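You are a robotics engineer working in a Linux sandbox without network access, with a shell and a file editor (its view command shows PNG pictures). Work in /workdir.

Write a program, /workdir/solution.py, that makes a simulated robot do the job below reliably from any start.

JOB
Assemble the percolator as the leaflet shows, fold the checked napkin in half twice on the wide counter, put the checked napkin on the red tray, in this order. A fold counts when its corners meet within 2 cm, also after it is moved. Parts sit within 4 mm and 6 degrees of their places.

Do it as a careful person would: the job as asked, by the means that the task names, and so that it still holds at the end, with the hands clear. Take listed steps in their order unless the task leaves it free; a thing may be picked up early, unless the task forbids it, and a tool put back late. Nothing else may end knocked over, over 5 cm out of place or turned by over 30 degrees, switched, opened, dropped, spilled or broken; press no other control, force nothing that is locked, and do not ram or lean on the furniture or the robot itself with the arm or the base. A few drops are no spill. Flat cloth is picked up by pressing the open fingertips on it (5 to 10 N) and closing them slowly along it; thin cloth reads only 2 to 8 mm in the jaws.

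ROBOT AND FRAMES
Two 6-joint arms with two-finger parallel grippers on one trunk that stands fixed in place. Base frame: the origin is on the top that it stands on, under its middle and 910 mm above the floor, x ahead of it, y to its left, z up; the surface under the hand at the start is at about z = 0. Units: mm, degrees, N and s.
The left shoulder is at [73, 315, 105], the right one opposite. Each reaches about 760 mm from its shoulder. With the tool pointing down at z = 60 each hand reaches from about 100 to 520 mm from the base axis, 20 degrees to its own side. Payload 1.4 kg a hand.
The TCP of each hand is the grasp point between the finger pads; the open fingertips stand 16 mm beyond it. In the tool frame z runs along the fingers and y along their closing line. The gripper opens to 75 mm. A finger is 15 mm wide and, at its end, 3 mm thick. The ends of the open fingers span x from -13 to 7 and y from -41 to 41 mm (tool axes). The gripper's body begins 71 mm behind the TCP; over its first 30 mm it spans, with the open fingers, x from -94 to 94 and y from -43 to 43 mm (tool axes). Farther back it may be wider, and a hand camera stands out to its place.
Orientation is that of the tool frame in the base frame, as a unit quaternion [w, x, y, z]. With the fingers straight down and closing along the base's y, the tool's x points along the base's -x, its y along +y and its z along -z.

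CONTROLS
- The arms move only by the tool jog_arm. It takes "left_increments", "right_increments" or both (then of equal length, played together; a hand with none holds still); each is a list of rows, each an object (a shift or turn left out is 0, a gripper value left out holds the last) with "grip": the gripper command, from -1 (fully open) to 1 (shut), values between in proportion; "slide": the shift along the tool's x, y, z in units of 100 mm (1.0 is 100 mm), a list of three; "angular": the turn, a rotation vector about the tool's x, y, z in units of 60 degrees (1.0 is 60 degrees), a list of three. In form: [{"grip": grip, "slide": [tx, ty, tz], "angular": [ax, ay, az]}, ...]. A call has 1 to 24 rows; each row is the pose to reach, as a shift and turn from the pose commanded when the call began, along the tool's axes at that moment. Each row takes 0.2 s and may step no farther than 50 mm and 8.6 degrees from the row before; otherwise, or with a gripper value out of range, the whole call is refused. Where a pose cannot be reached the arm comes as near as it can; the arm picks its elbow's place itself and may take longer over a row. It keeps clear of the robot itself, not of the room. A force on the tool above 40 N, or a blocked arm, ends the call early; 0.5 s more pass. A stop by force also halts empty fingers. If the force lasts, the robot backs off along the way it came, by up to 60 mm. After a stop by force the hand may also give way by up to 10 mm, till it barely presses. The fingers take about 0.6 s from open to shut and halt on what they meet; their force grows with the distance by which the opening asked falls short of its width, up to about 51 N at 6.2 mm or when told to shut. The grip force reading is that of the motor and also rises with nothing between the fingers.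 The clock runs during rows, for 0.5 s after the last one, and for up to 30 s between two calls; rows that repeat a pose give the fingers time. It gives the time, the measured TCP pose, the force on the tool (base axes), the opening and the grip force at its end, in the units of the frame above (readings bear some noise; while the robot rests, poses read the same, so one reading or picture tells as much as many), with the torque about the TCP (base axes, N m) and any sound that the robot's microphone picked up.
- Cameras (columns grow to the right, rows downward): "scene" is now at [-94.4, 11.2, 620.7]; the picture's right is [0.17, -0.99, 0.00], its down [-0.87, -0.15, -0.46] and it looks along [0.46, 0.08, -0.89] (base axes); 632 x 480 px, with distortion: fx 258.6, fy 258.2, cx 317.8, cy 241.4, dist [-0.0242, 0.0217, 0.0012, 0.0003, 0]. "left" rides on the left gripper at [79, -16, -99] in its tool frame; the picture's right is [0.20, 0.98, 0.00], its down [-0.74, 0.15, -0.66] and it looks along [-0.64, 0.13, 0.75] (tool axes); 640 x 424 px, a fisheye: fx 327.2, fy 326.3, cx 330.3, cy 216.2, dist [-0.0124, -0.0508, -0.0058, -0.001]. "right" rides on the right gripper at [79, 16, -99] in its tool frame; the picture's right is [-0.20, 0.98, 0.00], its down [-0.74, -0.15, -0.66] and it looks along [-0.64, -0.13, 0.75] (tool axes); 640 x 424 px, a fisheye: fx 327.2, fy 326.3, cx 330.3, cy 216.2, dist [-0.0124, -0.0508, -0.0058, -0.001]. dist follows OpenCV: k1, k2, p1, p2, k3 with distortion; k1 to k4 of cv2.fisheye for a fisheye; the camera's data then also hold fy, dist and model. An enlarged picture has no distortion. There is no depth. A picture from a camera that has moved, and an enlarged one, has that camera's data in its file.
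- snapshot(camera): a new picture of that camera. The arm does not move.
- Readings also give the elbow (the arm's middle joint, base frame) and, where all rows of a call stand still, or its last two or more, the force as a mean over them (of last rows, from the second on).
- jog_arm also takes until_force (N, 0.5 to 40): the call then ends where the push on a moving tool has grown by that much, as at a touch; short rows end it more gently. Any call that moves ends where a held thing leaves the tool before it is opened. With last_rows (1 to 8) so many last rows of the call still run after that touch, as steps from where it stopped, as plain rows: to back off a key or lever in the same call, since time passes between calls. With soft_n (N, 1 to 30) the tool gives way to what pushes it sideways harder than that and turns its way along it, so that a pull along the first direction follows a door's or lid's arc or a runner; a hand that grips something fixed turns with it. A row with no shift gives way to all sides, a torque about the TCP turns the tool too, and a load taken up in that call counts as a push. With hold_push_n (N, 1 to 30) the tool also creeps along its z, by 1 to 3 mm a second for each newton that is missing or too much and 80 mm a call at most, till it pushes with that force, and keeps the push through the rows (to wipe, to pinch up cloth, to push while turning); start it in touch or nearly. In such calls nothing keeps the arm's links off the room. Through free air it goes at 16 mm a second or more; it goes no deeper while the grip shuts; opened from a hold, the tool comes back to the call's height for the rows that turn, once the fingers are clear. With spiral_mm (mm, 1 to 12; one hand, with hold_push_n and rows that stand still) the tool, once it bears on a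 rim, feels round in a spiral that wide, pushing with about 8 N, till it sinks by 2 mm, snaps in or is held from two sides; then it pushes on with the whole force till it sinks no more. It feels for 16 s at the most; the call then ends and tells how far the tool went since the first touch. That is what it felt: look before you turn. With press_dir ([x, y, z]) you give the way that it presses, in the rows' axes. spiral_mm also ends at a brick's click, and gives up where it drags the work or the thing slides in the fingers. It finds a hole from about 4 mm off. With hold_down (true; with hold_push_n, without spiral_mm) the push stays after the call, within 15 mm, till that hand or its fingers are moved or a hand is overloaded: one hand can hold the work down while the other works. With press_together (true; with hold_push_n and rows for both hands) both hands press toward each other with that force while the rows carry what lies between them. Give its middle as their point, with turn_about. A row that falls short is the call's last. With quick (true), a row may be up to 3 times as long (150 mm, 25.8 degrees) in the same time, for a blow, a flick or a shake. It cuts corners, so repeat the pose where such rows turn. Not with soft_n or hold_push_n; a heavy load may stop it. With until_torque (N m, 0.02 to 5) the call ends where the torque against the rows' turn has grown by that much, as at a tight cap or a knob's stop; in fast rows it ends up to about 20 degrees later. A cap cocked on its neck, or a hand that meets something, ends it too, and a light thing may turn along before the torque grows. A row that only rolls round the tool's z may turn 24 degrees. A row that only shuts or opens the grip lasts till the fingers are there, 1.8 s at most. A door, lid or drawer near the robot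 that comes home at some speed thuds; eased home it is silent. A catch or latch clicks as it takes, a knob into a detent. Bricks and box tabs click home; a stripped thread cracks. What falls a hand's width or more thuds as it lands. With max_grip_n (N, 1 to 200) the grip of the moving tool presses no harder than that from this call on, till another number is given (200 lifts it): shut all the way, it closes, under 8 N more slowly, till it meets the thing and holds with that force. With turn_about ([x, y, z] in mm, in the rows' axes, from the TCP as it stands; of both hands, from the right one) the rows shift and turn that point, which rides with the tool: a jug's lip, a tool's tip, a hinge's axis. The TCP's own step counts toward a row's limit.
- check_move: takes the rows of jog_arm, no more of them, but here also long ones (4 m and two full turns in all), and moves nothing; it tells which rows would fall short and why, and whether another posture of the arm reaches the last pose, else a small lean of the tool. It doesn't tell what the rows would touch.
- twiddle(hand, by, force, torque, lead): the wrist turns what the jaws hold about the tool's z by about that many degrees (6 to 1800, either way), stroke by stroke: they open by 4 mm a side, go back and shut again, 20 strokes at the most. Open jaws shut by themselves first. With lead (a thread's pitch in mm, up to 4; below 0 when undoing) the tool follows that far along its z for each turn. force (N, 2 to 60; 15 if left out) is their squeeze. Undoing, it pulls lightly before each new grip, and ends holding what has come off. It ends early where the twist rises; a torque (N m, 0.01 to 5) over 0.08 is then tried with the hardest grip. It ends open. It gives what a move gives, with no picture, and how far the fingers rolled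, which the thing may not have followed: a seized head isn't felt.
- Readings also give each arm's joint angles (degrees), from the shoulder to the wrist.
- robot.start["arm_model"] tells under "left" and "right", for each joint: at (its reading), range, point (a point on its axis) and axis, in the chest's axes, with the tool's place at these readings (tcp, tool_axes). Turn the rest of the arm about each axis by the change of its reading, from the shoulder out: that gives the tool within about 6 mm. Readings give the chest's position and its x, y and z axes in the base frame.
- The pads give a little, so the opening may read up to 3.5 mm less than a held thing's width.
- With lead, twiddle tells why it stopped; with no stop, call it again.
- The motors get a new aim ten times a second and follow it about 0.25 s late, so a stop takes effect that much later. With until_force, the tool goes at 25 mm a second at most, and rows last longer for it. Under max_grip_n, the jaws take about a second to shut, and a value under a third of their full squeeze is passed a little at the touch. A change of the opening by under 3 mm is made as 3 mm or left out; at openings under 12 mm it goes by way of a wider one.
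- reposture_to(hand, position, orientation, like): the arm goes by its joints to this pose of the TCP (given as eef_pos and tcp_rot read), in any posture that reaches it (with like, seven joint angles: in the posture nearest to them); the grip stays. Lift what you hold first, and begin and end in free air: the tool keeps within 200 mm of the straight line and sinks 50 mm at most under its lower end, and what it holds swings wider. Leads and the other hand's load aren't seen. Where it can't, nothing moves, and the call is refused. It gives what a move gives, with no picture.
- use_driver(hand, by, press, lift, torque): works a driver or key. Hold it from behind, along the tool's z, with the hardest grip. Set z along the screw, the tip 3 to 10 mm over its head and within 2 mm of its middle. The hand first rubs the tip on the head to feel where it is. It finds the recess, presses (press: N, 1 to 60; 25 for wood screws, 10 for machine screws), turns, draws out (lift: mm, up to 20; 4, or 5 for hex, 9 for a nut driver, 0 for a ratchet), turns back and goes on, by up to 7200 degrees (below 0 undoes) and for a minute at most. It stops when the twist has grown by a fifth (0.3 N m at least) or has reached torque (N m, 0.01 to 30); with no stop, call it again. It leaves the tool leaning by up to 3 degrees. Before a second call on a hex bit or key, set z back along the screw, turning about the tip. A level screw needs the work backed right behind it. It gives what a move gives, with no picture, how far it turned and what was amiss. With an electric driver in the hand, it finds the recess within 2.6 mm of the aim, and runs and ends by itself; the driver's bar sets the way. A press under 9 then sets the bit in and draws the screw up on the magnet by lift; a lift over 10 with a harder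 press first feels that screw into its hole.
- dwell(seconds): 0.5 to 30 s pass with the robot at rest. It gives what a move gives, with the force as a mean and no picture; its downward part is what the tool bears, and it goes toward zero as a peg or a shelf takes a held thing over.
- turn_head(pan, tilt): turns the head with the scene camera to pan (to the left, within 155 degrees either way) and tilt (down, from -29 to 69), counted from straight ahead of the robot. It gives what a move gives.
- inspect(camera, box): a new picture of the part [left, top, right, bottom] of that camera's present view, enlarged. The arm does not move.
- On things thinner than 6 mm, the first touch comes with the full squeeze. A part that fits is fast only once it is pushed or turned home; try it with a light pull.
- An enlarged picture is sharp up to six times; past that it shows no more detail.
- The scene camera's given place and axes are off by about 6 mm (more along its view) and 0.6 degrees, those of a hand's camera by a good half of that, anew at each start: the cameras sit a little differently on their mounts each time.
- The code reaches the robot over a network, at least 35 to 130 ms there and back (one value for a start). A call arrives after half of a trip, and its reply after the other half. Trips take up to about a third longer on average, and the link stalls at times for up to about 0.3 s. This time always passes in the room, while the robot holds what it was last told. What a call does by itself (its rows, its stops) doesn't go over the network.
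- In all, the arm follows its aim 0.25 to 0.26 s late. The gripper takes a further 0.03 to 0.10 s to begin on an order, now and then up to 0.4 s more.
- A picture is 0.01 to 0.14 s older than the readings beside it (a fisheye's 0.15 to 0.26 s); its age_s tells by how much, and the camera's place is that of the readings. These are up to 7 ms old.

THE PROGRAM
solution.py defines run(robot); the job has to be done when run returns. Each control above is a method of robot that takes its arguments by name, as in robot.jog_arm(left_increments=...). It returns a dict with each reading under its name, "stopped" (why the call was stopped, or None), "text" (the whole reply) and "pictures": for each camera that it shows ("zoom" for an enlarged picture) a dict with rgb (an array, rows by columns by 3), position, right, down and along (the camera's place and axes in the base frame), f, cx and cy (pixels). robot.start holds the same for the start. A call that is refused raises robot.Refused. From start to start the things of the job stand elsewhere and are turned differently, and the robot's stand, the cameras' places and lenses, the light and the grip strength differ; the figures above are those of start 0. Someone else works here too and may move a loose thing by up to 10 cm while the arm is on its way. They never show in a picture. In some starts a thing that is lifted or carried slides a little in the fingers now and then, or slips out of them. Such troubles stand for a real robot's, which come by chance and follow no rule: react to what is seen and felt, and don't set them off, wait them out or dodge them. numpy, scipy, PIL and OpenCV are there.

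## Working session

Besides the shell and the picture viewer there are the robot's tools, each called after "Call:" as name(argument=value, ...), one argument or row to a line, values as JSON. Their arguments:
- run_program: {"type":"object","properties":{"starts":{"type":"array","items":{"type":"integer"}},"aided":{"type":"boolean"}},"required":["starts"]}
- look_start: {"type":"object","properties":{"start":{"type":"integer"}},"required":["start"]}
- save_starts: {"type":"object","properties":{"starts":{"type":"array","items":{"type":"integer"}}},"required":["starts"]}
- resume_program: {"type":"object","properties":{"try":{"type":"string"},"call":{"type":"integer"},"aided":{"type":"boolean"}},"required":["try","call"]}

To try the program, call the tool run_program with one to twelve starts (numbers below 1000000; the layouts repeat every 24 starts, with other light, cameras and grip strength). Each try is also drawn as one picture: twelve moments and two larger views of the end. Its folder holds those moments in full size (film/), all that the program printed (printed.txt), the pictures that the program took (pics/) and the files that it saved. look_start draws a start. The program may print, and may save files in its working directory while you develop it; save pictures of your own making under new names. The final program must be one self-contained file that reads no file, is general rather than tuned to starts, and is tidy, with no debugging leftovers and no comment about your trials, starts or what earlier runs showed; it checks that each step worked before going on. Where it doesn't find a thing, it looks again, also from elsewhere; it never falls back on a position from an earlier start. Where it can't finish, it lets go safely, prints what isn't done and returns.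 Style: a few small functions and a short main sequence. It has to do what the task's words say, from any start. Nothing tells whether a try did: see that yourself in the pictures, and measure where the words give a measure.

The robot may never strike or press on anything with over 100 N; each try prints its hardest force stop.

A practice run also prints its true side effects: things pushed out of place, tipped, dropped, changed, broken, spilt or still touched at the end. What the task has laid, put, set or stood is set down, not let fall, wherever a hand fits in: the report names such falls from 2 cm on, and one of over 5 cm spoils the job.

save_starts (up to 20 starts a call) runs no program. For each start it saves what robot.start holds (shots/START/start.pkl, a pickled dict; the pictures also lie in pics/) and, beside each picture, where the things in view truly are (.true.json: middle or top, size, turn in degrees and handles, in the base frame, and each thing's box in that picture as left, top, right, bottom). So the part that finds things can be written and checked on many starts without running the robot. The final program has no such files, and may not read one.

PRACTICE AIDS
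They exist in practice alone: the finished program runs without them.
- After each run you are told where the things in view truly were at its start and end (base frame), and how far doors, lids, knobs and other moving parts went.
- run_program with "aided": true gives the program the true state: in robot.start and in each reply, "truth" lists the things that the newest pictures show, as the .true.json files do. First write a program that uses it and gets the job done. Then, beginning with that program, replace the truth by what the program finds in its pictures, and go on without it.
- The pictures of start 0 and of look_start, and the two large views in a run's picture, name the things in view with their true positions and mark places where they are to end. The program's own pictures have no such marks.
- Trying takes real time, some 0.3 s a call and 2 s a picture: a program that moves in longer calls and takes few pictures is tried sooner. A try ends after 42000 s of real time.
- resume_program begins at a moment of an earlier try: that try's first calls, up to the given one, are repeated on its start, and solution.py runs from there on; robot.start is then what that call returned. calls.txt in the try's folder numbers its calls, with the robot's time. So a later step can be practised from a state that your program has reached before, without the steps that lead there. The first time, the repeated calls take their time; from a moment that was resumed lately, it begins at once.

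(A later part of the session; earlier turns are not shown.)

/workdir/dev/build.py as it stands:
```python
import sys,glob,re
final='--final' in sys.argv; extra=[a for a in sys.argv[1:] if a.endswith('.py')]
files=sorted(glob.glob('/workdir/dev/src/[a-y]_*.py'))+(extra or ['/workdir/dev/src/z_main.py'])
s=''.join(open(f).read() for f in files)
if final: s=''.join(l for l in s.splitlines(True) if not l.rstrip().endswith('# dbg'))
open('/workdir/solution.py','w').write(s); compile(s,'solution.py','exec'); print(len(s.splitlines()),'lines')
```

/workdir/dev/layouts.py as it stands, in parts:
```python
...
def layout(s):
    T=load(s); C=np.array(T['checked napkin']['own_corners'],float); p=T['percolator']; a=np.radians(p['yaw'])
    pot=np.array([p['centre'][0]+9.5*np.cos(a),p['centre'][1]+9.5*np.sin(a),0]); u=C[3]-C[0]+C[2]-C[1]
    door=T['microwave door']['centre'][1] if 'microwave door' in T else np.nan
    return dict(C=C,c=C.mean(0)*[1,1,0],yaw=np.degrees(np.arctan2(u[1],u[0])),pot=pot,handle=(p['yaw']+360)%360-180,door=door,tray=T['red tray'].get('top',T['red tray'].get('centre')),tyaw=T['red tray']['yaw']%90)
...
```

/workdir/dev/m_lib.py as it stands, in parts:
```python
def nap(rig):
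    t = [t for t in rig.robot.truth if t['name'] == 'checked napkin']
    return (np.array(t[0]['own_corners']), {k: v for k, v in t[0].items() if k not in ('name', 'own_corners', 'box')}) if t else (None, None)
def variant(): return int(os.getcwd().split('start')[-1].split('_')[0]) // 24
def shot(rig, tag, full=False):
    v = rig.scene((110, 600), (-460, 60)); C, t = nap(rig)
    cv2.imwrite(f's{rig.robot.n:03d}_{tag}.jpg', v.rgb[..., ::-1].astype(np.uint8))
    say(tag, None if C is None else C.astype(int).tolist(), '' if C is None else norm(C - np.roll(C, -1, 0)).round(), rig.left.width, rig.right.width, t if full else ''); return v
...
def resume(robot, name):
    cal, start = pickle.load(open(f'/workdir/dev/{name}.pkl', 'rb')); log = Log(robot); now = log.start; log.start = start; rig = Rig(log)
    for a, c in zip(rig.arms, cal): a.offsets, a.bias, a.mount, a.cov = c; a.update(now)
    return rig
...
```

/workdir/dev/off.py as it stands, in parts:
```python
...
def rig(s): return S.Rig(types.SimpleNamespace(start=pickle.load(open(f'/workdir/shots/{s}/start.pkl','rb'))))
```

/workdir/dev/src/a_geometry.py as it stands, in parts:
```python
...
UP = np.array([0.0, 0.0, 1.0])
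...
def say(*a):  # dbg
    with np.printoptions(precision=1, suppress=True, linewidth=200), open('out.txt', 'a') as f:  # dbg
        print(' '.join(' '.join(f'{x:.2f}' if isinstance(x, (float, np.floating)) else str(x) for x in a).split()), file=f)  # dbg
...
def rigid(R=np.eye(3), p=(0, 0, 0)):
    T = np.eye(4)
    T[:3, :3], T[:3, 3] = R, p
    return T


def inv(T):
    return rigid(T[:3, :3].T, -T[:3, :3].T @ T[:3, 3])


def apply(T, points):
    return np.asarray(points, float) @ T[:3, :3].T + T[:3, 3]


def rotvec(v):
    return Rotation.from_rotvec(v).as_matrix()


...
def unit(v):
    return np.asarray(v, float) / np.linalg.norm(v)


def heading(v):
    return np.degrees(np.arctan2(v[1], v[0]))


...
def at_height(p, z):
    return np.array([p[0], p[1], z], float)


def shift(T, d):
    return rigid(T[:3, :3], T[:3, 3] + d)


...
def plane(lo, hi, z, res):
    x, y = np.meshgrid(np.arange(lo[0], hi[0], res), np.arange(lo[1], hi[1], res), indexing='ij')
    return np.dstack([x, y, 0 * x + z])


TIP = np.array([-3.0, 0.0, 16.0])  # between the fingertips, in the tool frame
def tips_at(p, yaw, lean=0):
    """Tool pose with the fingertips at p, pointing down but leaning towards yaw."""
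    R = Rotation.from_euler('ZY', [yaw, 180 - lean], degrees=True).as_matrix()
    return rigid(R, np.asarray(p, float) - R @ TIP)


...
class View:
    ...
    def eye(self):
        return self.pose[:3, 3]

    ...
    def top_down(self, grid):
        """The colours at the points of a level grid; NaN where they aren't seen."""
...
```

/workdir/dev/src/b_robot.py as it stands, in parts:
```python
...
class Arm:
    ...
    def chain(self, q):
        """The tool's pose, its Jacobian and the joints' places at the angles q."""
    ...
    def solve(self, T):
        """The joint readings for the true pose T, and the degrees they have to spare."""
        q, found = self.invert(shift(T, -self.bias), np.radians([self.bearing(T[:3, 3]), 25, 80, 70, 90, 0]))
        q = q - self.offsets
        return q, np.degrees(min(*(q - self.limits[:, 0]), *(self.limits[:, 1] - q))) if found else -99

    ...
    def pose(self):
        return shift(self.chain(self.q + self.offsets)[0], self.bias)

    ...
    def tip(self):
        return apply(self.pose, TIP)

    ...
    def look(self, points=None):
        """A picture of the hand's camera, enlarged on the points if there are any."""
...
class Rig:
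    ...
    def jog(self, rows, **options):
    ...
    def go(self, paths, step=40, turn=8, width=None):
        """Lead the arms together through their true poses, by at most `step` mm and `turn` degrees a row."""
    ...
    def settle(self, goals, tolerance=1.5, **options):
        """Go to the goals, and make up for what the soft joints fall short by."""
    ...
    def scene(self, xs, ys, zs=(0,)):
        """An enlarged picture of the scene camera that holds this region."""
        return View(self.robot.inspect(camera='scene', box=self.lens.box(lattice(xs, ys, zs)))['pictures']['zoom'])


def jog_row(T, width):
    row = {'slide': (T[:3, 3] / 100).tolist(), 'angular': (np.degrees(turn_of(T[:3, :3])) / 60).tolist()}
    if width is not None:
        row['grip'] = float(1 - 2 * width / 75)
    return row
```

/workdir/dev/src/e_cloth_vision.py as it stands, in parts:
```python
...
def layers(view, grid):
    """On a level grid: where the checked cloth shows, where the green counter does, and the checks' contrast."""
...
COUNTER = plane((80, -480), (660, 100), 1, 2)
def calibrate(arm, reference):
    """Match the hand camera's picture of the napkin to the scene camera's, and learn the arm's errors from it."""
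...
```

```bash
cd /workdir && cat dev/src/c_parts.py dev/src/d_assembly.py; cat dev/off.py dev/layouts.py; ls runs | tail -4; ls dev/*.pkl
```

```text
# ---------------------------------------------------------------- finding the parts

# rings: circular edges as (radius, height, weight, only the near half shows); body: height of the wide part;
# grip: height at which it is held; entry, seat: height of its foot where it first meets the pot or stem, and at the end
Part = namedtuple('Part', 'name rings radius height body grip opening entry seat', defaults=[0] * 7)
POT = Part('pot', ((42, 114.4, .7, 0), (42, 113.2, .7, 1), (39.85, 115, 1, 0), (38.8, 115, .6, 0)), 42, 115)
STEM_TIP = Part('tip', ((2.9, 108, 1, 0),))
STEM = Part('pump stem', ((36.5, 2.5, 1, 0), (37, 1.9, .7, 0)), 37, 104, 3, 82, 60, 115, 4)
SPRING = Part('spring', ((7.2, 15.7, 1, 0), (6.3, 15.7, 1, 0), (7.2, .3, 1, 1)), 7.5, 16, 16, 3, 45, 108, 61)
STRAINER = Part('strainer', ((28.5, 35.3, .8, 0), (25.5, 35.8, 1, 0), (28.3, .7, .6, 1), (7.7, 33.8, .3, 0),
                             (4.5, 33.8, .3, 0)), 29, 36, 36, 25, 26, 108, 64)
DISC = Part('spreader disc', ((29.3, 2, 1, 0), (30, 1.4, .7, 0), (8.4, 12, .2, 0), (5.2, 12, .2, 0)),
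            30, 12, 3, 5, 45, 108, 100)
LID = Part('lid', ((43, 7.8, 1, 0), (43, 6, .7, 1), (7, 39, .3, 0)), 43, 39, 8, 22, 55, 115, 109)
PARTS = (STEM, SPRING, STRAINER, DISC, LID)
TRAY_HALF, TRAY_FLOOR = 130, 4
FOUND = 0.4  # the least score of a part that is really there


def envelope(part, p, margin, top=None):
    """Points round a part that stands at p."""
    heights = [part.height] if part is POT else [0, min(part.height, 40) if top is None else top]
    return np.vstack([circle(p + UP * z, part.radius + margin) for z in heights])


def edge_maps(view, p, step):
    """Per pixel: the edge's doubled direction with saturated and with graded strength, and whether it is seen."""
    s = max(0.8, 0.45 * step * view.f[0] / norm(p - view.eye))
    gy, gx = np.gradient(cv2.GaussianBlur(np.sqrt(view.rgb), (0, 0), s) * np.float32(s), axis=(0, 1))
    a, b, m = np.sum(gx * gx - gy * gy, -1), np.sum(2 * gx * gy, -1), np.sum(gx * gx + gy * gy, -1) + 0.08
    seen = cv2.dilate(view.hidden, np.ones((3, 3)), iterations=int(2 * s)) == 0
    return [(np.dstack([a / n, b / n, 1 + 0 * m]) * seen[..., None]).astype(np.float32) for n in (m, m ** 0.75)]


def ring_scores(view, maps, part, T, moves, n):
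    """How well the part's rings lie on edges, for each move (shift, turn about its first ring) from the pose T."""
    out = circle([0, 0, 0], 1, n) @ T[:3, :3].T
    near = out @ unit((view.eye - T[:3, 3]) * FLAT) > 0.35
    rings = np.vstack([np.c_[r * out + (z - part.rings[0][1]) * T[:3, 2], np.cross(T[:3, 2], out), [w] * n][near | (not half)]
                       for r, z, w, half in part.rings])
    scores, weights = [], rings[:, 6]
    for batch in np.array_split(moves[:, None], len(moves) // 2000 + 1):
        points = apply(T, UP * part.rings[0][1]) + rings[:, :3] + batch[..., :3] + np.cross(batch[..., 3:], rings[:, :3])
        uv = view.pixels(points)
        dx, dy = np.moveaxis(view.pixels(points + rings[:, 3:6] / 2) - uv, -1, 0)
        a, b, seen = np.moveaxis(np.nan_to_num(sample(maps, uv)), -1, 0)
        along = (a * (dy * dy - dx * dx) - 2 * b * dx * dy) / (dx * dx + dy * dy + 1e-12)
        scores.append(along @ weights / (seen @ weights + 0.12 * weights.sum()))
    return np.concatenate(scores)


def spring_scores(view, p, span, step):
    """Places round p, and how much each looks like a small, finely striped cylinder."""
    res = step / 3
    grid = plane(p - span - 25, p + span + 25, p[2] + 8, res)
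    image = cv2.GaussianBlur(np.sqrt(view.top_down(grid)), (0, 0), 0.7)
    busy = np.sum(np.nan_to_num(np.gradient(image, axis=(0, 1))) ** 2, axis=(0, -1))
    ray, n = p + UP * 8 - view.eye, int(26 / res)
    slant, xy = ray[:2] / ray[2] * 7, np.dstack(np.mgrid[-n:n + 1, -n:n + 1]) * res
    distance = norm(xy - np.clip(xy @ slant / (slant @ slant), -1, 1)[..., None] * slant)
    inside, around = distance < 7.7, (distance >= 7.7) & (distance < 13)
    scores = 1.6 * cv2.filter2D(np.sqrt(busy / (busy + 0.5)), -1, inside / inside.sum() - around / around.sum())
    within = np.abs(grid - p)[..., :2].max(-1) <= span
    return grid[within] - UP * 8, scores[within]


def search(view, part, T, span, step, depth=0):
    """Places round the pose T, with the part's score at each."""
    if part is SPRING and step > 1:
        return spring_scores(view, T[:3, 3], span, step)
    steps = np.arange(-(span // step), span // step + 1) * step
    moves = lattice(steps, steps, np.arange(-(depth // 2), depth // 2 + 1) * 2, [0], [0], [0])
    maps = edge_maps(view, apply(T, UP * part.rings[0][1]), step)[0]
    return T[:3, 3] + moves[:, :3], ring_scores(view, maps, part, T, moves, 32)


def refine(view, part, T, depth=0, tilt=0):
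    """The pose near T at which the part fits best, and its score; depth and tilt say how far these may be off."""
    pivot = apply(T, UP * part.rings[0][1])
    ray = np.r_[(pivot - view.eye) / abs(pivot - view.eye)[2], 0, 0, 0]
    free = np.array([*np.eye(6)[:2], 1.5 * ray, *0.02 * np.eye(6)[3:5]])[:5 if tilt else 3 if depth else 2]
    steps, spread = lattice(*[(0, -1, 1)] * len(free)) @ free, np.array([1e3, 1e3, depth or 1, tilt or 1, tilt or 1, 1])
    move = np.zeros(6)
    for step in (1, 0.5, 0.25):
        saturated, graded = edge_maps(view, pivot, step)
        for size in [step] * 5 + [step / 2] * 2:
            moves = move + steps * size
            scores = ring_scores(view, graded, part, T, moves, 72)
            move = moves[np.argmax(scores * (1 - 0.02 * np.sum((moves / spread) ** 2, 1)))]
    R = rotvec(move[3:])
    return (rigid(R @ T[:3, :3], pivot + move[:3] + R @ (T[:3, 3] - pivot)),
            ring_scores(view, saturated, part, T, move[None], 72)[0])


def best_fit(view, part, T, span, step, depth=0, tilt=0):
    """The part's best pose within `span` to the sides and `depth` in height of the pose T, and its score."""
    places, scores = search(view, part, T, span, step, depth)
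    T, score = rigid(T[:3, :3], places[scores.argmax()]), scores.max()
    return (T, score) if part is SPRING and step > 1 else refine(view, part, T, min(depth, 4), tilt)


def locate(view, part, p, span, step, depth=0):
    """The place of a part that stands near p, or None if it isn't there."""
    T, score = best_fit(view, part, rigid(p=p), span, step, depth)
    dump(view, part, T, score)  # dbg
    return T[:3, 3] if score > FOUND else None


COUNT = [0]  # dbg
def dump(view, part, T, score):  # dbg
    COUNT[0] += 1; im = view.rgb[..., ::-1].astype(np.uint8).copy(); im[view.hidden > 0] = im[view.hidden > 0] // 2 + np.uint8([60, 0, 60])  # dbg
    for r, z, *_ in part.rings or [(7.5, 0), (7.5, 16)]:  # dbg
        for u in view.pixels(apply(T, circle(UP * z, r, 40))): cv2.circle(im, tuple(np.clip(u, -999, 9999).round().astype(int).tolist()), 1, (0, 255, 255), -1)  # dbg
    cv2.putText(im, f'{COUNT[0]} {score:.2f}', (5, 25), 0, 0.8, (255, 255, 255), 2); cv2.imwrite(f'f{COUNT[0]:03d}_{part.name[:4]}.jpg', im); SCORE[0] = score  # dbg
SCORE = [0]  # dbg
def find_tray(view):
    """The pose of the red tray's middle."""
    grid = plane((50, 0), (700, 680), 8, 4)
    red, green, _ = np.moveaxis(view.top_down(grid) + 4, -1, 0)
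    redness, best = np.nan_to_num(np.clip(3 * (red - green) / (red + green), -1, 1)), []
    for yaw in range(0, 90, 3):
        reach = np.abs(plane((-212, -212), (213, 213), 0, 4) @ about_z(yaw)).max(-1) - TRAY_HALF
        inside, outside = (reach < 0) & (reach > -30), (reach > 0) & (reach < 20)
        scores = cv2.filter2D(redness, -1, inside / inside.sum() - outside / outside.sum(), borderType=cv2.BORDER_CONSTANT)
        best.append((scores.max(), yaw, scores.argmax()))
    score, yaw, index = max(best)
    if score < 0.7:
        raise Trouble('the red tray is not in sight')
    return rigid(about_z(yaw), at_height(grid.reshape(-1, 3)[index], TRAY_FLOOR))


def off_tray(tray, points):
    """How far the points lie outside the tray; below 0 inside it."""
    return np.abs(apply(inv(tray), points)[..., :2]).max(-1) - TRAY_HALF


def survey(view, tray, parts, ruled_out):
    """Where the parts stand: the clearest one is settled first, and hides its place from the others."""
    maps, found, taken = {part: search(view, part, tray, 230, 2.5) for part in parts}, {}, []
    for part, (places, scores) in maps.items():
        scores -= 0.15 * (off_tray(tray, places) > -12) + 0.4 * (part is SPRING)
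        for place in ruled_out:
            scores[norm(places - place) < 10] = -1
    while maps:
        part = max(maps, key=lambda k: maps[k][1].max())
        places, scores = maps.pop(part)
        place = found[part] = places[scores.argmax()]
        if off_tray(tray, place) > 0:
            place[2] = 0
        top = place + (place - view.eye) * FLAT * part.body / view.eye[2]
        for other, (places, scores) in maps.items():
            scores[np.minimum(norm(places - place), norm(places - top)) < part.radius + min(other.radius / 2, 12)] = -1
    return found


# ---------------------------------------------------------------- the percolator

CARRY = 127  # height of a carried part's foot
TRIALS = [(0, 0), (-2, 0), (2, 0), (-4, 0), (4, 0), (0, 2), (0, -2), (-6, 0), (6, 0)]  # offsets for feeling the way in


class Assembly:
    """Puts the parts into the pot with the left hand, steered by its camera."""

    def __init__(self, rig):
        self.rig, self.arm, self.todo = rig, rig.left, list(PARTS)
        self.pot, self.stem_offset, self.hold, self.missed = None, np.zeros(3), None, []

    def sight(self, view, part, p, span):
        """The place of a standing part; the size at which it shows corrects the hand's height."""
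        if part is SPRING and span < 5:
            place = locate(view, part, p, 12, 0.4)
        else:
            place = locate(view, part, p, span, 1.5, 10 if span > 20 else 3)
        say(' sight', part.name, None if place is None else place - p, SCORE[0])  # dbg
        if place is None:
            return None
        before = self.arm.pose
        if part is not SPRING:
            self.arm.learn_height(place, p[2], 1)
        change = self.arm.pose @ inv(before)
        view.pose = change @ view.pose
        return at_height(apply(change, place), p[2])

    def pot_from_above(self):
        """Find the pot with the scene camera."""
        view = self.rig.scene((170, 600), (-100, 330), (0, 115))
        self.pot = locate(view, POT, (385, 115, 0), 200, 2.5)
        if self.pot is None:
            raise Trouble('the pot is not in sight')
        say('pot', self.pot, SCORE[0], truth(self.rig, 'percolator'))  # dbg

    def grasp_poses(self, part, p, yaw, lean):
        """Hovering, just above the part, gripping it, and lifted."""
        back = towards(yaw) * (25 if part is STEM else 10)
        points = p + UP * (part.height + 30) - back, p + UP * (part.height + 5), p + UP * max(part.grip, 5)
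        return [tips_at(point, yaw, lean) for point in (*points, at_height(p, CARRY + part.grip))]

    def choose_grasp(self, part, p):
        """The yaw and lean that leave the hand most room, and with which it also reaches over the pot."""
        arm, over, options = self.arm, at_height(self.pot, CARRY + part.grip + 8), []
        least = next((a for a in range(18, 45) if arm.solve(tips_at(over, arm.bearing(over), a))[1] > 4), 45)
        for lean in (least, least + 6, least + 12):
            for roll in range(-120, 121, 15):
                poses = self.grasp_poses(part, p, arm.bearing(p) + roll, lean)
                room = min(arm.clearance(T, [(self.pot, 48, 118)]) for T in poses)
                options.append((min(room, 12) - 0.03 * abs(roll) - (lean - least), arm.bearing(p) + roll, lean))
            if max(options)[0] > 0:
                break
        say(part.name, 'grasp', np.array(max(options)), arm.bearing(p))  # dbg
        if max(options)[0] < -25:
            raise Trouble(f'there is no room to grip the {part.name}')
        return max(options)[1:]

    def pick(self, part):
        rig, arm = self.rig, self.arm
        rig.park()
        if self.pot is None:
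            self.pot_from_above()
        view = rig.scene((110, 620), (90, 640), (0, 20))
        ruled_out = [p for p in self.missed if sum(norm(p - q) < 8 for q in self.missed) > 1]
        p = survey(view, find_tray(view), self.todo, ruled_out)[part]
        say(part.name, p, truth(rig, part.name))  # dbg
        self.missed.append(p)
        yaw, lean = self.choose_grasp(part, p)
        rig.go({arm: arm.swing(shift(self.grasp_poses(part, p, yaw, lean)[0], UP * 40))}, width=part.opening)
        for stage, span in enumerate((30, 6, 4)):
            rig.go({arm: self.grasp_poses(part, p, yaw, lean)[stage]}, step=25)
            if stage == 2 and part is SPRING:
                rig.touch(arm, p[2])
            p = self.sight(arm.look(envelope(part, p, span + 4)), part, p, span)
            if p is None:
                raise Trouble(f'the {part.name} is not where it was seen')
        _, _, grasp, lifted = self.grasp_poses(part, p, yaw, lean)
        if norm((arm.tip - p)[:2]) > 1.5:
            rig.settle({arm: grasp}, 1.2)
        hold = inv(arm.pose) @ rigid(about_z(yaw), p)
        hold[1, 3] = 0
        rig.jaws(arm, 0, 0)
        say(' tip err', arm.tip - p - UP * part.grip, 'width', arm.width)  # dbg
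        if not 3 < arm.width < 28:
            raise Trouble(f'the {part.name} was not gripped')
        self.hold, self.missed = hold, []
        rig.go({arm: line(arm.pose, lifted, 40)}, step=25)

    @property
    def foot(self):
        return (self.arm.pose @ self.hold)[:3, 3]

    def held_at(self, p):
        """The hand's pose that stands the held part upright at p."""
        return rigid(about_z(self.arm.bearing(self.pot)), p) @ inv(self.hold)

    def watch(self, part, span, trust):
        """Take a picture of the held part over the pot and update the places of both."""
        arm = self.arm
        view = arm.look(np.vstack([envelope(POT, self.pot, span + 3), envelope(part, self.foot, 6)]))
        if part is not SPRING:
            before, tilt = arm.pose @ self.hold, 0.03 if part in (STEM, STRAINER) else 0
            (near, score), (slid, slid_score) = refine(view, part, before, 4, tilt), best_fit(view, part, before, 12, 1.5, 10, tilt)
            say('  held', gap(before, near) * [1, 1, 1, 57, 57, 57], score, slid_score); dump(view, part, near, score)  # dbg
            if slid_score > max(score + 0.15, FOUND):
                say('  SLID', gap(before, slid) * [1, 1, 1, 57, 57, 57]); dump(view, part, slid, slid_score)  # dbg
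                self.hold = inv(arm.pose) @ slid
            elif score > FOUND:
                self.hold = inv(arm.pose) @ nudge(before, gap(before, near) * trust)
        view.hide(apply(arm.pose @ self.hold, envelope(part, np.zeros(3), 1.5, part.body)))
        pot = self.sight(view, POT, self.pot, span)
        if pot is None:
            self.pot = None
            raise Trouble('the pot is not where it was seen')
        self.pot = pot

    def align(self, part, offset):
        """Bring the held part just over its way in."""
        low = part.entry + (14 if part is LID else 4)
        for look, z in enumerate((low + 7, low, low, low)):
            self.rig.go({self.arm: self.held_at(at_height(self.pot + offset, z))}, step=25)
            self.watch(part, 5, 1 / (look + 2))
            say('  err', self.foot - self.pot - offset, 'true', truth(self.rig, part.name, 'percolator'))  # dbg
            if z == low and norm((self.foot - self.pot - offset)[:2]) < 0.8:
                break

    def threaded(self):
        """Whether the stem's tip stands out of the held spring."""
        self.rig.go({self.arm: self.held_at(at_height(self.foot, 84))}, step=10)
        view = self.arm.look(envelope(STEM_TIP, at_height(self.foot, 92), 22, 20))
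        tip = locate(view, STEM_TIP, self.foot * FLAT, 15, 0.5)
        say('  threaded', None if tip is None else tip - self.foot, SCORE[0])  # dbg
        return tip is not None and norm((tip - self.foot)[:2]) < 7

    def insert(self, part):
        rig, arm = self.rig, self.arm
        if self.pot is None:
            rig.park()
            self.pot_from_above()
        rig.go({arm: arm.swing(self.held_at(at_height(self.pot, CARRY + 8)))}, step=25)
        self.watch(part, 30, 1)
        for trial in TRIALS:
            offset = self.stem_offset * (part is not LID) + about_z(arm.bearing(self.pot)) @ np.r_[trial, 0]
            self.align(part, offset)
            rig.clicked = False
            rig.push(arm, 3, [None] * (8 if part is LID else 5))
            say('  entry', trial, self.foot - self.pot)  # dbg
            if self.seat(part, offset):
                return
            rig.go({arm: line(arm.pose, self.held_at(at_height(self.foot, part.entry + 10)), 10)}, step=10)
        raise Trouble(f'the {part.name} does not go in')

    def seat(self, part, offset):
        """Take the held part from its way in down to its seat; False if it is stuck or beside its way."""
        rig, arm = self.rig, self.arm
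        if part is LID:
            for force in (12, 20, 28, 30):
                if not rig.clicked:
                    rig.push(arm, force, [None] * 4)
                    say('  lid', force, self.foot - self.pot, rig.clicked)  # dbg
            return rig.clicked
        if self.foot[2] > part.entry - 4.5 or (part is SPRING and not self.threaded()):
            return False
        if part is not DISC:
            goal = self.held_at(at_height(self.pot + offset, part.seat + 1))
            rig.go({arm: line(arm.pose, goal, 10)}, step=10)
        if part is not SPRING:
            rig.push(arm, 3, [None] * 6)
        say('  seat', self.foot - self.pot)  # dbg
        return self.foot[2] < part.seat + (12 if part is SPRING else 5)

    def release(self, part):
        rig, arm = self.rig, self.arm
        rig.jaws(arm, *[arm.width + 11] * 2)
        self.hold = None
        rig.go({arm: line(arm.pose, shift(arm.pose, UP * ((170 if part is LID else 140) - arm.tip[2])), 20)}, step=25)
        rig.jaws(arm, 70)

    def is_seated(self, part):
        """Look whether the part sits in its place, and where the stem's tip stands."""
        view = self.arm.look(envelope(POT, self.pot, 14))
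        say('  after', truth(self.rig, part.name, 'percolator'))  # dbg
        if part is not LID:
            pot = self.sight(view, POT, self.pot, 8)
            self.pot = self.pot if pot is None else pot
        if part in (STEM, SPRING, STRAINER):
            tip = locate(view, STEM_TIP, self.pot, 4, 0.5)
            say('  tip', None if tip is None else tip - self.pot, SCORE[0], truth(self.rig, 'pump stem', 'percolator'))  # dbg
            if tip is not None:
                self.stem_offset = tip - self.pot
            if part is not STRAINER:
                return tip is not None
        seen = locate(view, part, at_height(self.pot, part.seat), 8 if part is LID else 4, 1, 3)
        say('  seen', None if seen is None else seen - self.pot, SCORE[0])  # dbg
        return seen is not None

    def fit(self, part):
        """Pick the part up, unless it is held already, and put it in its place."""
        rig, arm = self.rig, self.arm
        if arm.width < 3 or self.hold is None:
            self.hold = None
            rig.jaws(arm, part.opening)
            rig.rise(arm, 150)
            self.pick(part)
        else:
            rig.rise(arm, CARRY + part.grip + 8)
        self.insert(part)
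        self.release(part)

    def run(self):
        for part in PARTS:
            attempt(self.fit, part, tries=6)
            if not (self.is_seated(part) or self.is_seated(part)):
                raise Trouble(f'the {part.name} is not in its place')
            self.todo.remove(part)


def truth(rig, name, base=None):  # dbg
    def one(n):  # dbg
        t = [t for t in rig.robot.truth if (t['name'] == n if n == 'percolator' else t['name'].endswith(n)) and 'centre' in t]  # dbg
        if not t: return np.full(4, np.nan)  # dbg
        t = t[0]; c = at_height(t['centre'], t['foot_top_z'][0])  # dbg
        return np.r_[c + 9.5 * towards(t['yaw']) * (n == 'percolator'), t['tilt']]  # dbg
    return (one(name) - (one(base) if base else 0)) if rig.robot.truth else ''  # dbg
class Log:  # dbg
    def __init__(s, robot): s.r, s.start, s.Refused, s.truth, s.n, s.t = robot, robot.start, robot.Refused, robot.start.get('truth', []), 0, 0  # dbg
    def __getattr__(s, n):  # dbg
        def g(**kw):  # dbg
            r = getattr(s.r, n)(**kw); s.n += 1; s.t = r.get('t', s.t)  # dbg
            if r.get('pictures'): s.truth = r.get('truth', [])  # dbg
            return r  # dbg
        return g  # dbg
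import sys,pickle,types,importlib.util; sys.path.insert(0,'/workdir/dev')
import numpy as np
from layouts import layout
spec=importlib.util.spec_from_file_location('S','/workdir/solution.py'); S=importlib.util.module_from_spec(spec); spec.loader.exec_module(S)
def rig(s): return S.Rig(types.SimpleNamespace(start=pickle.load(open(f'/workdir/shots/{s}/start.pkl','rb'))))
import json,pickle,numpy as np,glob
def load(s):
    T={}
    for f in glob.glob(f'/workdir/shots/{s}/pics/000_*.true.json'):
        d=json.load(open(f)); d=d if isinstance(d,list) else d.get('things',d)
        for t in d: T.setdefault(t['name'],{}).update(t)
    return T
def layout(s):
    T=load(s); C=np.array(T['checked napkin']['own_corners'],float); p=T['percolator']; a=np.radians(p['yaw'])
    pot=np.array([p['centre'][0]+9.5*np.cos(a),p['centre'][1]+9.5*np.sin(a),0]); u=C[3]-C[0]+C[2]-C[1]
    door=T['microwave door']['centre'][1] if 'microwave door' in T else np.nan
    return dict(C=C,c=C.mean(0)*[1,1,0],yaw=np.degrees(np.arctan2(u[1],u[0])),pot=pot,handle=(p['yaw']+360)%360-180,door=door,tray=T['red tray'].get('top',T['red tray'].get('centre')),tyaw=T['red tray']['yaw']%90)
if __name__=='__main__':
    for s in range(24):
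        l=layout(s); ml=(l['C'][0]+l['C'][3])/2
        print(s,l['c'][:2].round(),round(l['yaw']),'pot',l['pot'][:2].round(),round(l['handle']),'door',l['door'],'tray',l['tray'][:2],round(l['tyaw']),'pot-midleft',(l['pot']-ml)[:2].round())
026_start4
027_start28
027_start4
027_start52
dev/cal.pkl
dev/cal0.pkl
dev/cal1.pkl
dev/cal2.pkl
dev/cal4.pkl
dev/pnp.pkl
dev/pnp2.pkl
dev/reg.pkl
```

```bash
cd /workdir && for d in runs/027*; do echo "== $d"; grep -E "^(start|pressed|pinch|fold1|cal)" $d/out.txt | cut -c1-190; done; cat runs/027_start4/calls.txt | cut -c1-60 | sed -n 10,20p
```

```text
== runs/027_start28
start [[186, -38, 1], [214, -380, 1], [555, -359, 1], [527, -17, 1]] [343. 342. 343. 342.] 75.00 75.00
cal left [-22.2 1.9 -6.3 -1.6 2.7 6.3] 0.99 21115
cal right [-15. 3.4 -2.6 1. -6.2 3.1] 0.98 20134
cal left [-1.8 0.7 -1.1 -0.4 -0.1 -0. ] 0.98 14212
cal right [-0.7 1. -1.9 0.2 -0.2 0.4] 0.95 13355
pressed [-0.4 1.2 -0.5 0.4] [-1.3 -0.5 -1.4 -0.2]
pinch [2.0, 1.8] moved [-1.6 -1. -1.7] [-0.4 -2.5 -0.4]
pinched [[218, -37, 1], [244, -380, 1], [543, -359, 1], [509, -17, 1]] [344. 300. 344. 292.] 2.00 1.80
fold1 [[360, -26, 1], [388, -369, 1], [426, -372, 1], [370, -37, 1]] [344. 38. 340. 15.] 18.00 17.80 {'centre': [315.0, -210.0, 2.0], 'corners': [[242.0, -386.0, 11.0], [426.0, -372.0, 1.0],
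== runs/027_start4
start [[186, -38, 1], [214, -380, 1], [555, -359, 1], [527, -17, 1]] [343. 342. 343. 342.] 75.00 75.00
cal left [-5.1 10.6 -2.5 -1.5 2.4 6.3] 0.97 21891
cal right [ 0.4 9.8 2.2 0.3 -6.9 3. ] 0.98 21356
cal left [-0.7 1.9 -2.1 -0.1 -0.2 0.2] 0.96 12059
cal right [ 0.1 0.2 -1.8 0.1 -0. 0.3] 0.96 14857
pressed [ 0.7 -1.4 1.6 0.3] [ 1.1 0.7 1.1 -0.4]
pinch [1.9, 1.8] moved [-2. 0.4 -1. ] [-3.4 -2.6 0.1]
pinched [[215, -35, 1], [240, -379, 1], [542, -358, 1], [507, -16, 1]] [345. 303. 344. 293.] 1.90 1.80
fold1 [[344, -21, 1], [388, -362, 1], [430, -360, 1], [347, -32, 1]] [344. 42. 338. 11.] 17.90 17.80 {'centre': [308.0, -206.0, 2.0], 'corners': [[248.0, -385.0, 15.0], [430.0, -360.0, 1.0],
== runs/027_start52
start [[186, -38, 1], [214, -380, 1], [555, -359, 1], [527, -17, 1]] [343. 342. 343. 342.] 75.10 75.10
cal left [-8.2 -4.2 -7.1 -1.7 2.3 6.4] 0.98 21944
cal right [ 2.8 -3. 1.8 0.1 -6.3 3.3] 0.97 20635
cal left [-0.2 1.2 -0.3 -0.4 -0.1 0.3] 0.98 12609
cal right [-2. -0.3 -1.7 0.3 -0.3 0. ] 0.96 12187
pressed [ 0.1 0.6 -0.6 0.7] [ 0.3 0.2 0.1 -0.2]
pinch [0.0, 2.0] moved [-2.8 0.1 -1.4] [-3.3 -2.2 0.1]
pinched [[216, -37, 1], [243, -379, 1], [538, -379, 1], [546, -37, 1]] [343. 295. 342. 330.] 0.00 2.00
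fold1 [[222, -207, 1], [393, -356, 5], [390, -462, 1], [522, -148, 1]] [227. 106. 341. 306.] 18.00 18.00 {'centre': [362.0, -274.0, 8.0], 'corners': [[390.0, -462.0, 1.0], [522.0, -148.0, 1.
10 13.7 s jog_arm
11 13.8 s snapshot
12 14.5 s snapshot
13 16.1 s jog_arm
14 16.9 s jog_arm
15 17.6 s jog_arm
16 19.4 s jog_arm
17 34.2 s jog_arm
18 34.3 s inspect
19 34.5 s snapshot
20 34.5 s snapshot
```

```bash
cd /workdir && cat > dev/m_p1.py <<'E'
def free_ends(arm, u, v):
    """Lengths of cloth on either side of the fingertips."""
    view = arm.look(); s, t = np.meshgrid(np.arange(-220, 221, 2.), np.arange(-20, 61, 2.), indexing='ij')
    grid = at_height(arm.tip, 1) + s[..., None] * u + t[..., None] * v
    seen = layers(view, plane((0, 0), (442, 82), 0, 2)) if 0 else None
    image = view.top_down(grid); r, g, b = np.moveaxis(np.nan_to_num(image) + 4, -1, 0)
    counter = ((r < 0.7 * g) & (b < 1.1 * g))[:, 10:30].mean(1) > 0.5
    near = np.where(counter[:70])[0]; far = np.where(counter[150:])[0]
    return np.array([220 - 2 * near.max() - 1 if len(near) else np.nan, 2 * (far.min() + 150) - 221 if len(far) else np.nan])
def run(robot):
    V = variant(); rig = resume(robot, f'cal{V}'); L, R = rig.arms
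    shot(rig, 'a'); C = nap(rig)[0] * 1.; u = unit(C[3] - C[0] + C[2] - C[1]); v = np.cross(UP, u); a = heading(u)
    mid = {L: (C[0] + C[3]) / 2, R: (C[1] + C[2]) / 2}
    base = {h: shift(h.pose, u * 6 + v * (-10 if h is L else 10) * (V == 2) + UP * (10 - h.tip[2])) for h in rig.arms}
    for tilt, force, w in [[(1.5, 9, 60), (3, 9, 60), (0, 15, 60), (1.5, 15, 60), (1.5, 9, 45)], [(2, 9, 70), (1, 15, 70), (2, 5, 60), (1, 9, 35), (1, 9, 60)], [(1, 9, 60), (2, 9, 60), (2, 12, 50), (1, 12, 50), (0, 12, 50)]][V]:
        poses = {h: rigid(rotvec(v * np.radians(tilt)) @ T[:3, :3], apply(T, TIP)) @ rigid(p=-TIP) for h, T in base.items()}
        rig.go(poses, width=w); rig.settle(poses, 1.0)
        down = unit(sum(-h.pose[2, :3] for h in rig.arms)).tolist()
        rig.jog({h: [jog_row(np.eye(4), w)] * 6 for h in rig.arms}, hold_push_n=force, press_dir=down)
        ref = layers(rig.scene((110, 600), (-460, 60)), COUNTER); C0 = nap(rig)[0] * 1.; tl = []
        for h in rig.arms:
            st = h.offsets, h.bias, h.cov; t0 = np.degrees(h.pose[2, 1]); h.cov = h.cov * 9; calibrate(h, ref); tl += [-t0 * (1 if h is L else -1), -np.degrees(h.pose[2, 1]) * (1 if h is L else -1)]; h.offsets, h.bias, h.cov = st
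        rig.jog({h: [jog_row(np.eye(4), x) for x in [*np.arange(w - 4, 12, -4), 0, 0, 0]] for h in rig.arms}, hold_push_n=force, press_dir=down)
        rig.scene((110, 600), (-460, 60)); C1 = nap(rig)[0] * 1.; d = (C1 - C0) @ u
        say('X', tilt, force, w, 'tilt', np.array(tl), 'feed', np.array([d[0], -d[3], d[1], -d[2]]).round(), 'w', L.width, R.width, 'true', np.array([(L.tip - C1[0]) @ u, (C1[3] - L.tip) @ u, (R.tip - C1[1]) @ u, (C1[2] - R.tip) @ u]).round(), 'seen', np.r_[free_ends(L, u, -v), free_ends(R, u, v)])
        rig.jog({h: [jog_row(np.eye(4), x) for x in [*np.arange(14, w, 8), w, w]] for h in rig.arms}, hold_push_n=force, press_dir=down)
        rig.go({h: shift(h.pose, UP * 30) for h in rig.arms}, step=15)
    shot(rig, 'end')
E
python3 dev/build.py dev/m_lib.py dev/m_p1.py
```

```text
985 lines
```

Call:
resume_program(
  try="027_start4",
  call=15,
  aided=true,
)

```text
start 4: the program crashed; ended at 63 s after 38 calls; force stops 0; side effects: gingham napkin is still touched; picture: runs/028_start4/film.png
truly, at the start (base frame, mm): percolator middle [410.0, 139.0, 58.0], turned -155.0 degrees; pump stem middle [406.0, 322.0, 56.0], turned -88.0 degrees; coil spring middle [348.0, 385.0, 12.0], turned -88.0 degrees; coffee strainer middle [408.0, 449.0, 22.0], turned -88.0 degrees; spreader disc middle [276.0, 445.0, 10.0], turned -88.0 degrees; percolator lid middle [288.0, 321.0, 24.0], turned -88.0 degrees; checked napkin middle [375.0, -202.0, 0.0], its own corners [[186.0, -38.0, 1.0], [214.0, -380.0, 1.0], [555.0, -359.0, 1.0], [527.0, -17.0, 1.0]], 100% lying open; wide counter top [400.0, 20.0, 0.0], turned -90.0 degrees; red tray top [344.0, 381.0, 4.0], turned -88.0 degrees; red tray middle [344.0, 381.0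, 6.0], turned -88.0 degrees; microwave door middle [481.0, -543.0, 144.0], turned to 0.0 degrees (shut 0.0, open 100.0); orange t-shirt middle [195.0, 744.0, 2.0], its own corners (two of the hem, then the upper outer ends) [[362.0, 975.0, 2.0], [29.0, 975.0, 2.0], [-57.0, 629.0, 3.0], [447.0, 629.0, 3.0]], the middle of its top edge [195.0, 541.0, 2.0], 100% lying open; microwave time dial middle [236.0, -518.0, 149.0], turned to 0.0 degrees (shut 0.0, open 330.0); microwave stop button middle [258.0, -527.0, 47.0], slid to -0.0 (shut 0.0, open 2.0); microwave start button middle [214.0, -527.0, 47.0], slid to -0.0 (shut 0.0, open 2.0); microwave turntable middle [472.0, -713.0, 49.0], turned to 0.0 degrees (shut 0.0, open 90.0)
truly, at the end (base frame, mm): percolator middle [410.0, 139.0, 58.0], turned -155.0 degrees; pump stem middle [406.0, 322.0, 56.0], turned -88.0 degrees; coil spring middle [348.0, 385.0, 12.0], turned -88.0 degrees; coffee strainer middle [408.0, 449.0, 22.0], turned -88.0 degrees; spreader disc middle [276.0, 445.0, 10.0], turned -88.0 degrees; percolator lid middle [288.0, 321.0, 24.0], turned -88.0 degrees; checked napkin middle [382.0, -206.0, 1.0], its own corners [[211.0, -43.0, 1.0], [247.0, -385.0, 1.0], [544.0, -364.0, 1.0], [514.0, -21.0, 1.0]], 91% lying open; wide counter top [400.0, 20.0, 0.0], turned -90.0 degrees; red tray top [344.0, 381.0, 4.0], turned -88.0 degrees; microwave stop button middle [258.0, -527.0, 47.0], slid to -0.0 (shut 0.0, open 2.0); microwave start button middle [214.0, -527.0, 47.0], slid to -0.0 (shut 0.0, open 2.0); microwave door middle [481.0, -543.0, 144.0], turned to 0.0 degrees (shut 0.0, open 100.0); microwave time dial middle [236.0, -518.0, 149.0], turned to 0.0 degrees (shut 0.0, open 330.0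); percolator leaflet middle [671.0, 206.0, 133.0], turned -95.0 degrees; red tray middle [344.0, 381.0, 6.0], turned -88.0 degrees; toaster cancel button middle [-10.0, -545.0, 38.0], slid to -0.0 (shut 0.0, open 2.0)
truly, parts that move: microwave door turns from 0 (shut) to 100 (open) degrees: 0 at the start, 0 to 0 on the way, 0 at the end; microwave time dial turns from 0 (shut) to 330 (open) degrees: 0 at the start, 0 to 0 on the way, 0 at the end; microwave stop button slides from 0 (shut) to 2 (open) mm: -0 at the start, -0 to -0 on the way, -0 at the end; microwave start button slides from 0 (shut) to 2 (open) mm: -0 at the start, -0 to -0 on the way, -0 at the end; microwave turntable turns from 0 (shut) to 90 (open) degrees: 0 at the start, 0 to 0 on the way, 0 at the end; toaster cancel button slides from 0 (shut) to 2 (open) mm: -0 at the start, -0 to -0 on the way, -0 at the end
Traceback (most recent call last):
  File "solution.py", line 980, in run
    rig.jog({h: [jog_row(np.eye(4), x) for x in [*np.arange(w - 4, 12, -4), 0, 0, 0]] for h in rig.arms}, hold_push_n=force, press_dir=down)
    ~~~~~~~^^^^^^^^^^^^^^^^^^^^^^^^^^^^^^^^^^^^^^^^^^^^^^^^^^^^^^^^^^^^^^^^^^^^^^^^^^^^^^^^^^^^^^^^^^^^^^^^^^^^^^^^^^^^^^^^^^^^^^^^^^^^^^^^^
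  File "solution.py", line 369, in jog
    raise Trouble(reply['stopped'])
<run_path>.Trouble: stopped in row 10 (right hand): the held thing left the tool; the commanded pose is now the measured one
```

```bash
cd /workdir && cut -c1-220 runs/028*/out.txt
```

```text
a [[186, -38, 1], [214, -380, 1], [555, -359, 1], [527, -17, 1]] [343. 342. 343. 342.] 60.00 60.00
cal left [-1.8 -1.2 0.7 0.1 -0.3 -0.1] 0.94 7925
cal right [-0.8 -0.2 -0.7 0.2 -0.1 0.1] 0.96 9552
X 1.50 9 60 tilt [1. 0.8 0.7 0.6] feed [25. 22. 22. 19.] w 1.90 1.80 true [157. 138. 157. 141.] seen [153. 149. 151. nan]
NOTE None ['left hand out of reach, approached as far as the arm can: row 1 (row 1: joint 4 at its end (1 is at the shoulder); short by 7.0 mm and 0.0 degrees)']
cal left [-0.7 -0.8 0.2 0.1 0. -0. ] 0.85 6705
cal right [-0.1 -0.2 -0.5 0.1 -0. 0.1] 0.87 9319
X 3 9 60 tilt [2.3 2.3 2.1 2.1] feed [22. 17. 25. 12.] w 1.90 1.80 true [160. 136. 159. 139.] seen [151. 147. 153. nan]
cal left [-0.6 -0.7 0.6 -0.1 0.1 -0.1] 0.88 5663
cal right [0.1 0.1 0.1 0. 0. 0.2] 0.89 8449
NOTE stopped in row 10 (right hand): the held thing left the tool; the commanded pose is now the measured one []
```

```bash
cd /workdir && cat > dev/t1.py <<'E'
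from off import *
np.set_printoptions(precision=0,suppress=True,linewidth=200)
r=rig(0); L,R=r.arms
T=S.tips_at([380,-40,0],-90,0); q,sp=L.solve(T); print(np.degrees(q),sp); P=L.chain(q)[2]; print(P.tolist().__repr__()[:0], P); print(S.apply(S.inv(T),P[3:])); print(np.degrees(L.limits).T)
for s in range(24):
    l=layout(s); ml=(l['C'][0]+l['C'][3])/2; mr=(l['C'][1]+l['C'][2])/2
    print(s,round(l['yaw']),'ml',ml[:2],'pot-ml',(l['pot']-ml)[:2],round(l['handle']),'mr',mr[:2],round(mr[1]-l['door']))
E
cd dev && python3 t1.py
```

```text
[ 50.  59.  42.  79.  90. -40.] 8.547532603586433
 [[  60.  300.   64.]
 [  73.  285.  105.]
 [ 218.  112.  242.]
 [ 380.  -81.  256.]
 [ 405. -111.  182.]
 [ 380.  -81.  147.]]
[[ -44.    0. -240.]
 [ -74.   25. -166.]
 [ -44.   -0. -131.]]
[[-148.  -88.    2.  -88.    2. -118.]
 [ 173.  118.  175.   88.  178.  118.]]
0 2 ml [408. -31.] pot-ml [-53. 140.] -4 mr [ 426. -374.] 120
1 9 ml [356. -56.] pot-ml [-76. 106.] 178 mr [ 414. -396.] 148
2 -2 ml [411. -94.] pot-ml [ 11. 155.] -23 mr [ 404. -436.] 107
3 20 ml [325.  -4.] pot-ml [110. 117.] 49 mr [ 448. -325.] 168
4 4 ml [356. -28.] pot-ml [ 45. 162.] 25 mr [ 384. -370.] 174
5 14 ml [302. -30.] pot-ml [ 75. 127.] 12 mr [ 394. -360.] 132
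6 1 ml [391.  30.] pot-ml [14. 89.] -146 mr [ 400. -314.] 179
7 8 ml [342.  -5.] pot-ml [-25. 110.] 7 mr [ 398. -343.] 150
8 11 ml [289. -24.] pot-ml [35. 62.] -5 mr [ 361. -358.] 184
9 6 ml [363.  -4.] pot-ml [ 40. 118.] -6 mr [ 407. -345.] 148
10 -5 ml [380.  33.] pot-ml [-15. 170.] -174 mr [ 358. -309.] 134
11 8 ml [338.  -6.] pot-ml [75. 84.] -175 mr [ 392. -346.] 148
12 1 ml [348. -72.] pot-ml [ 82. 119.] 69 mr [ 362. -415.] 178
13 -6 ml [436.   4.] pot-ml [-107.   87.] -9 mr [ 407. -338.] 156
14 -5 ml [ 428. -126.] pot-ml [  9. 147.] -86 mr [ 405. -468.] 125
15 -12 ml [434. -14.] pot-ml [-13.  90.] -2 mr [ 370. -350.] 142
16 0 ml [314. -58.] pot-ml [96. 92.] 7 mr [ 323. -402.] 192
17 10 ml [377.  -9.] pot-ml [-32. 138.] 9 mr [ 444. -346.] 148
18 8 ml [344. -84.] pot-ml [104. 151.] -171 mr [ 398. -422.] 121
19 1 ml [332.  44.] pot-ml [47. 61.] -14 mr [ 342. -299.] 194
20 -10 ml [384. -31.] pot-ml [ -4. 145.] 175 mr [ 332. -370.] 123
21 -3 ml [342. -92.] pot-ml [ -7. 150.] 164 mr [ 332. -434.] 158
22 2 ml [342.  13.] pot-ml [51. 87.] 22 mr [ 360. -330.] 163
23 1 ml [391.  30.] pot-ml [-50.  51.] -1 mr [ 400. -314.] 179
```

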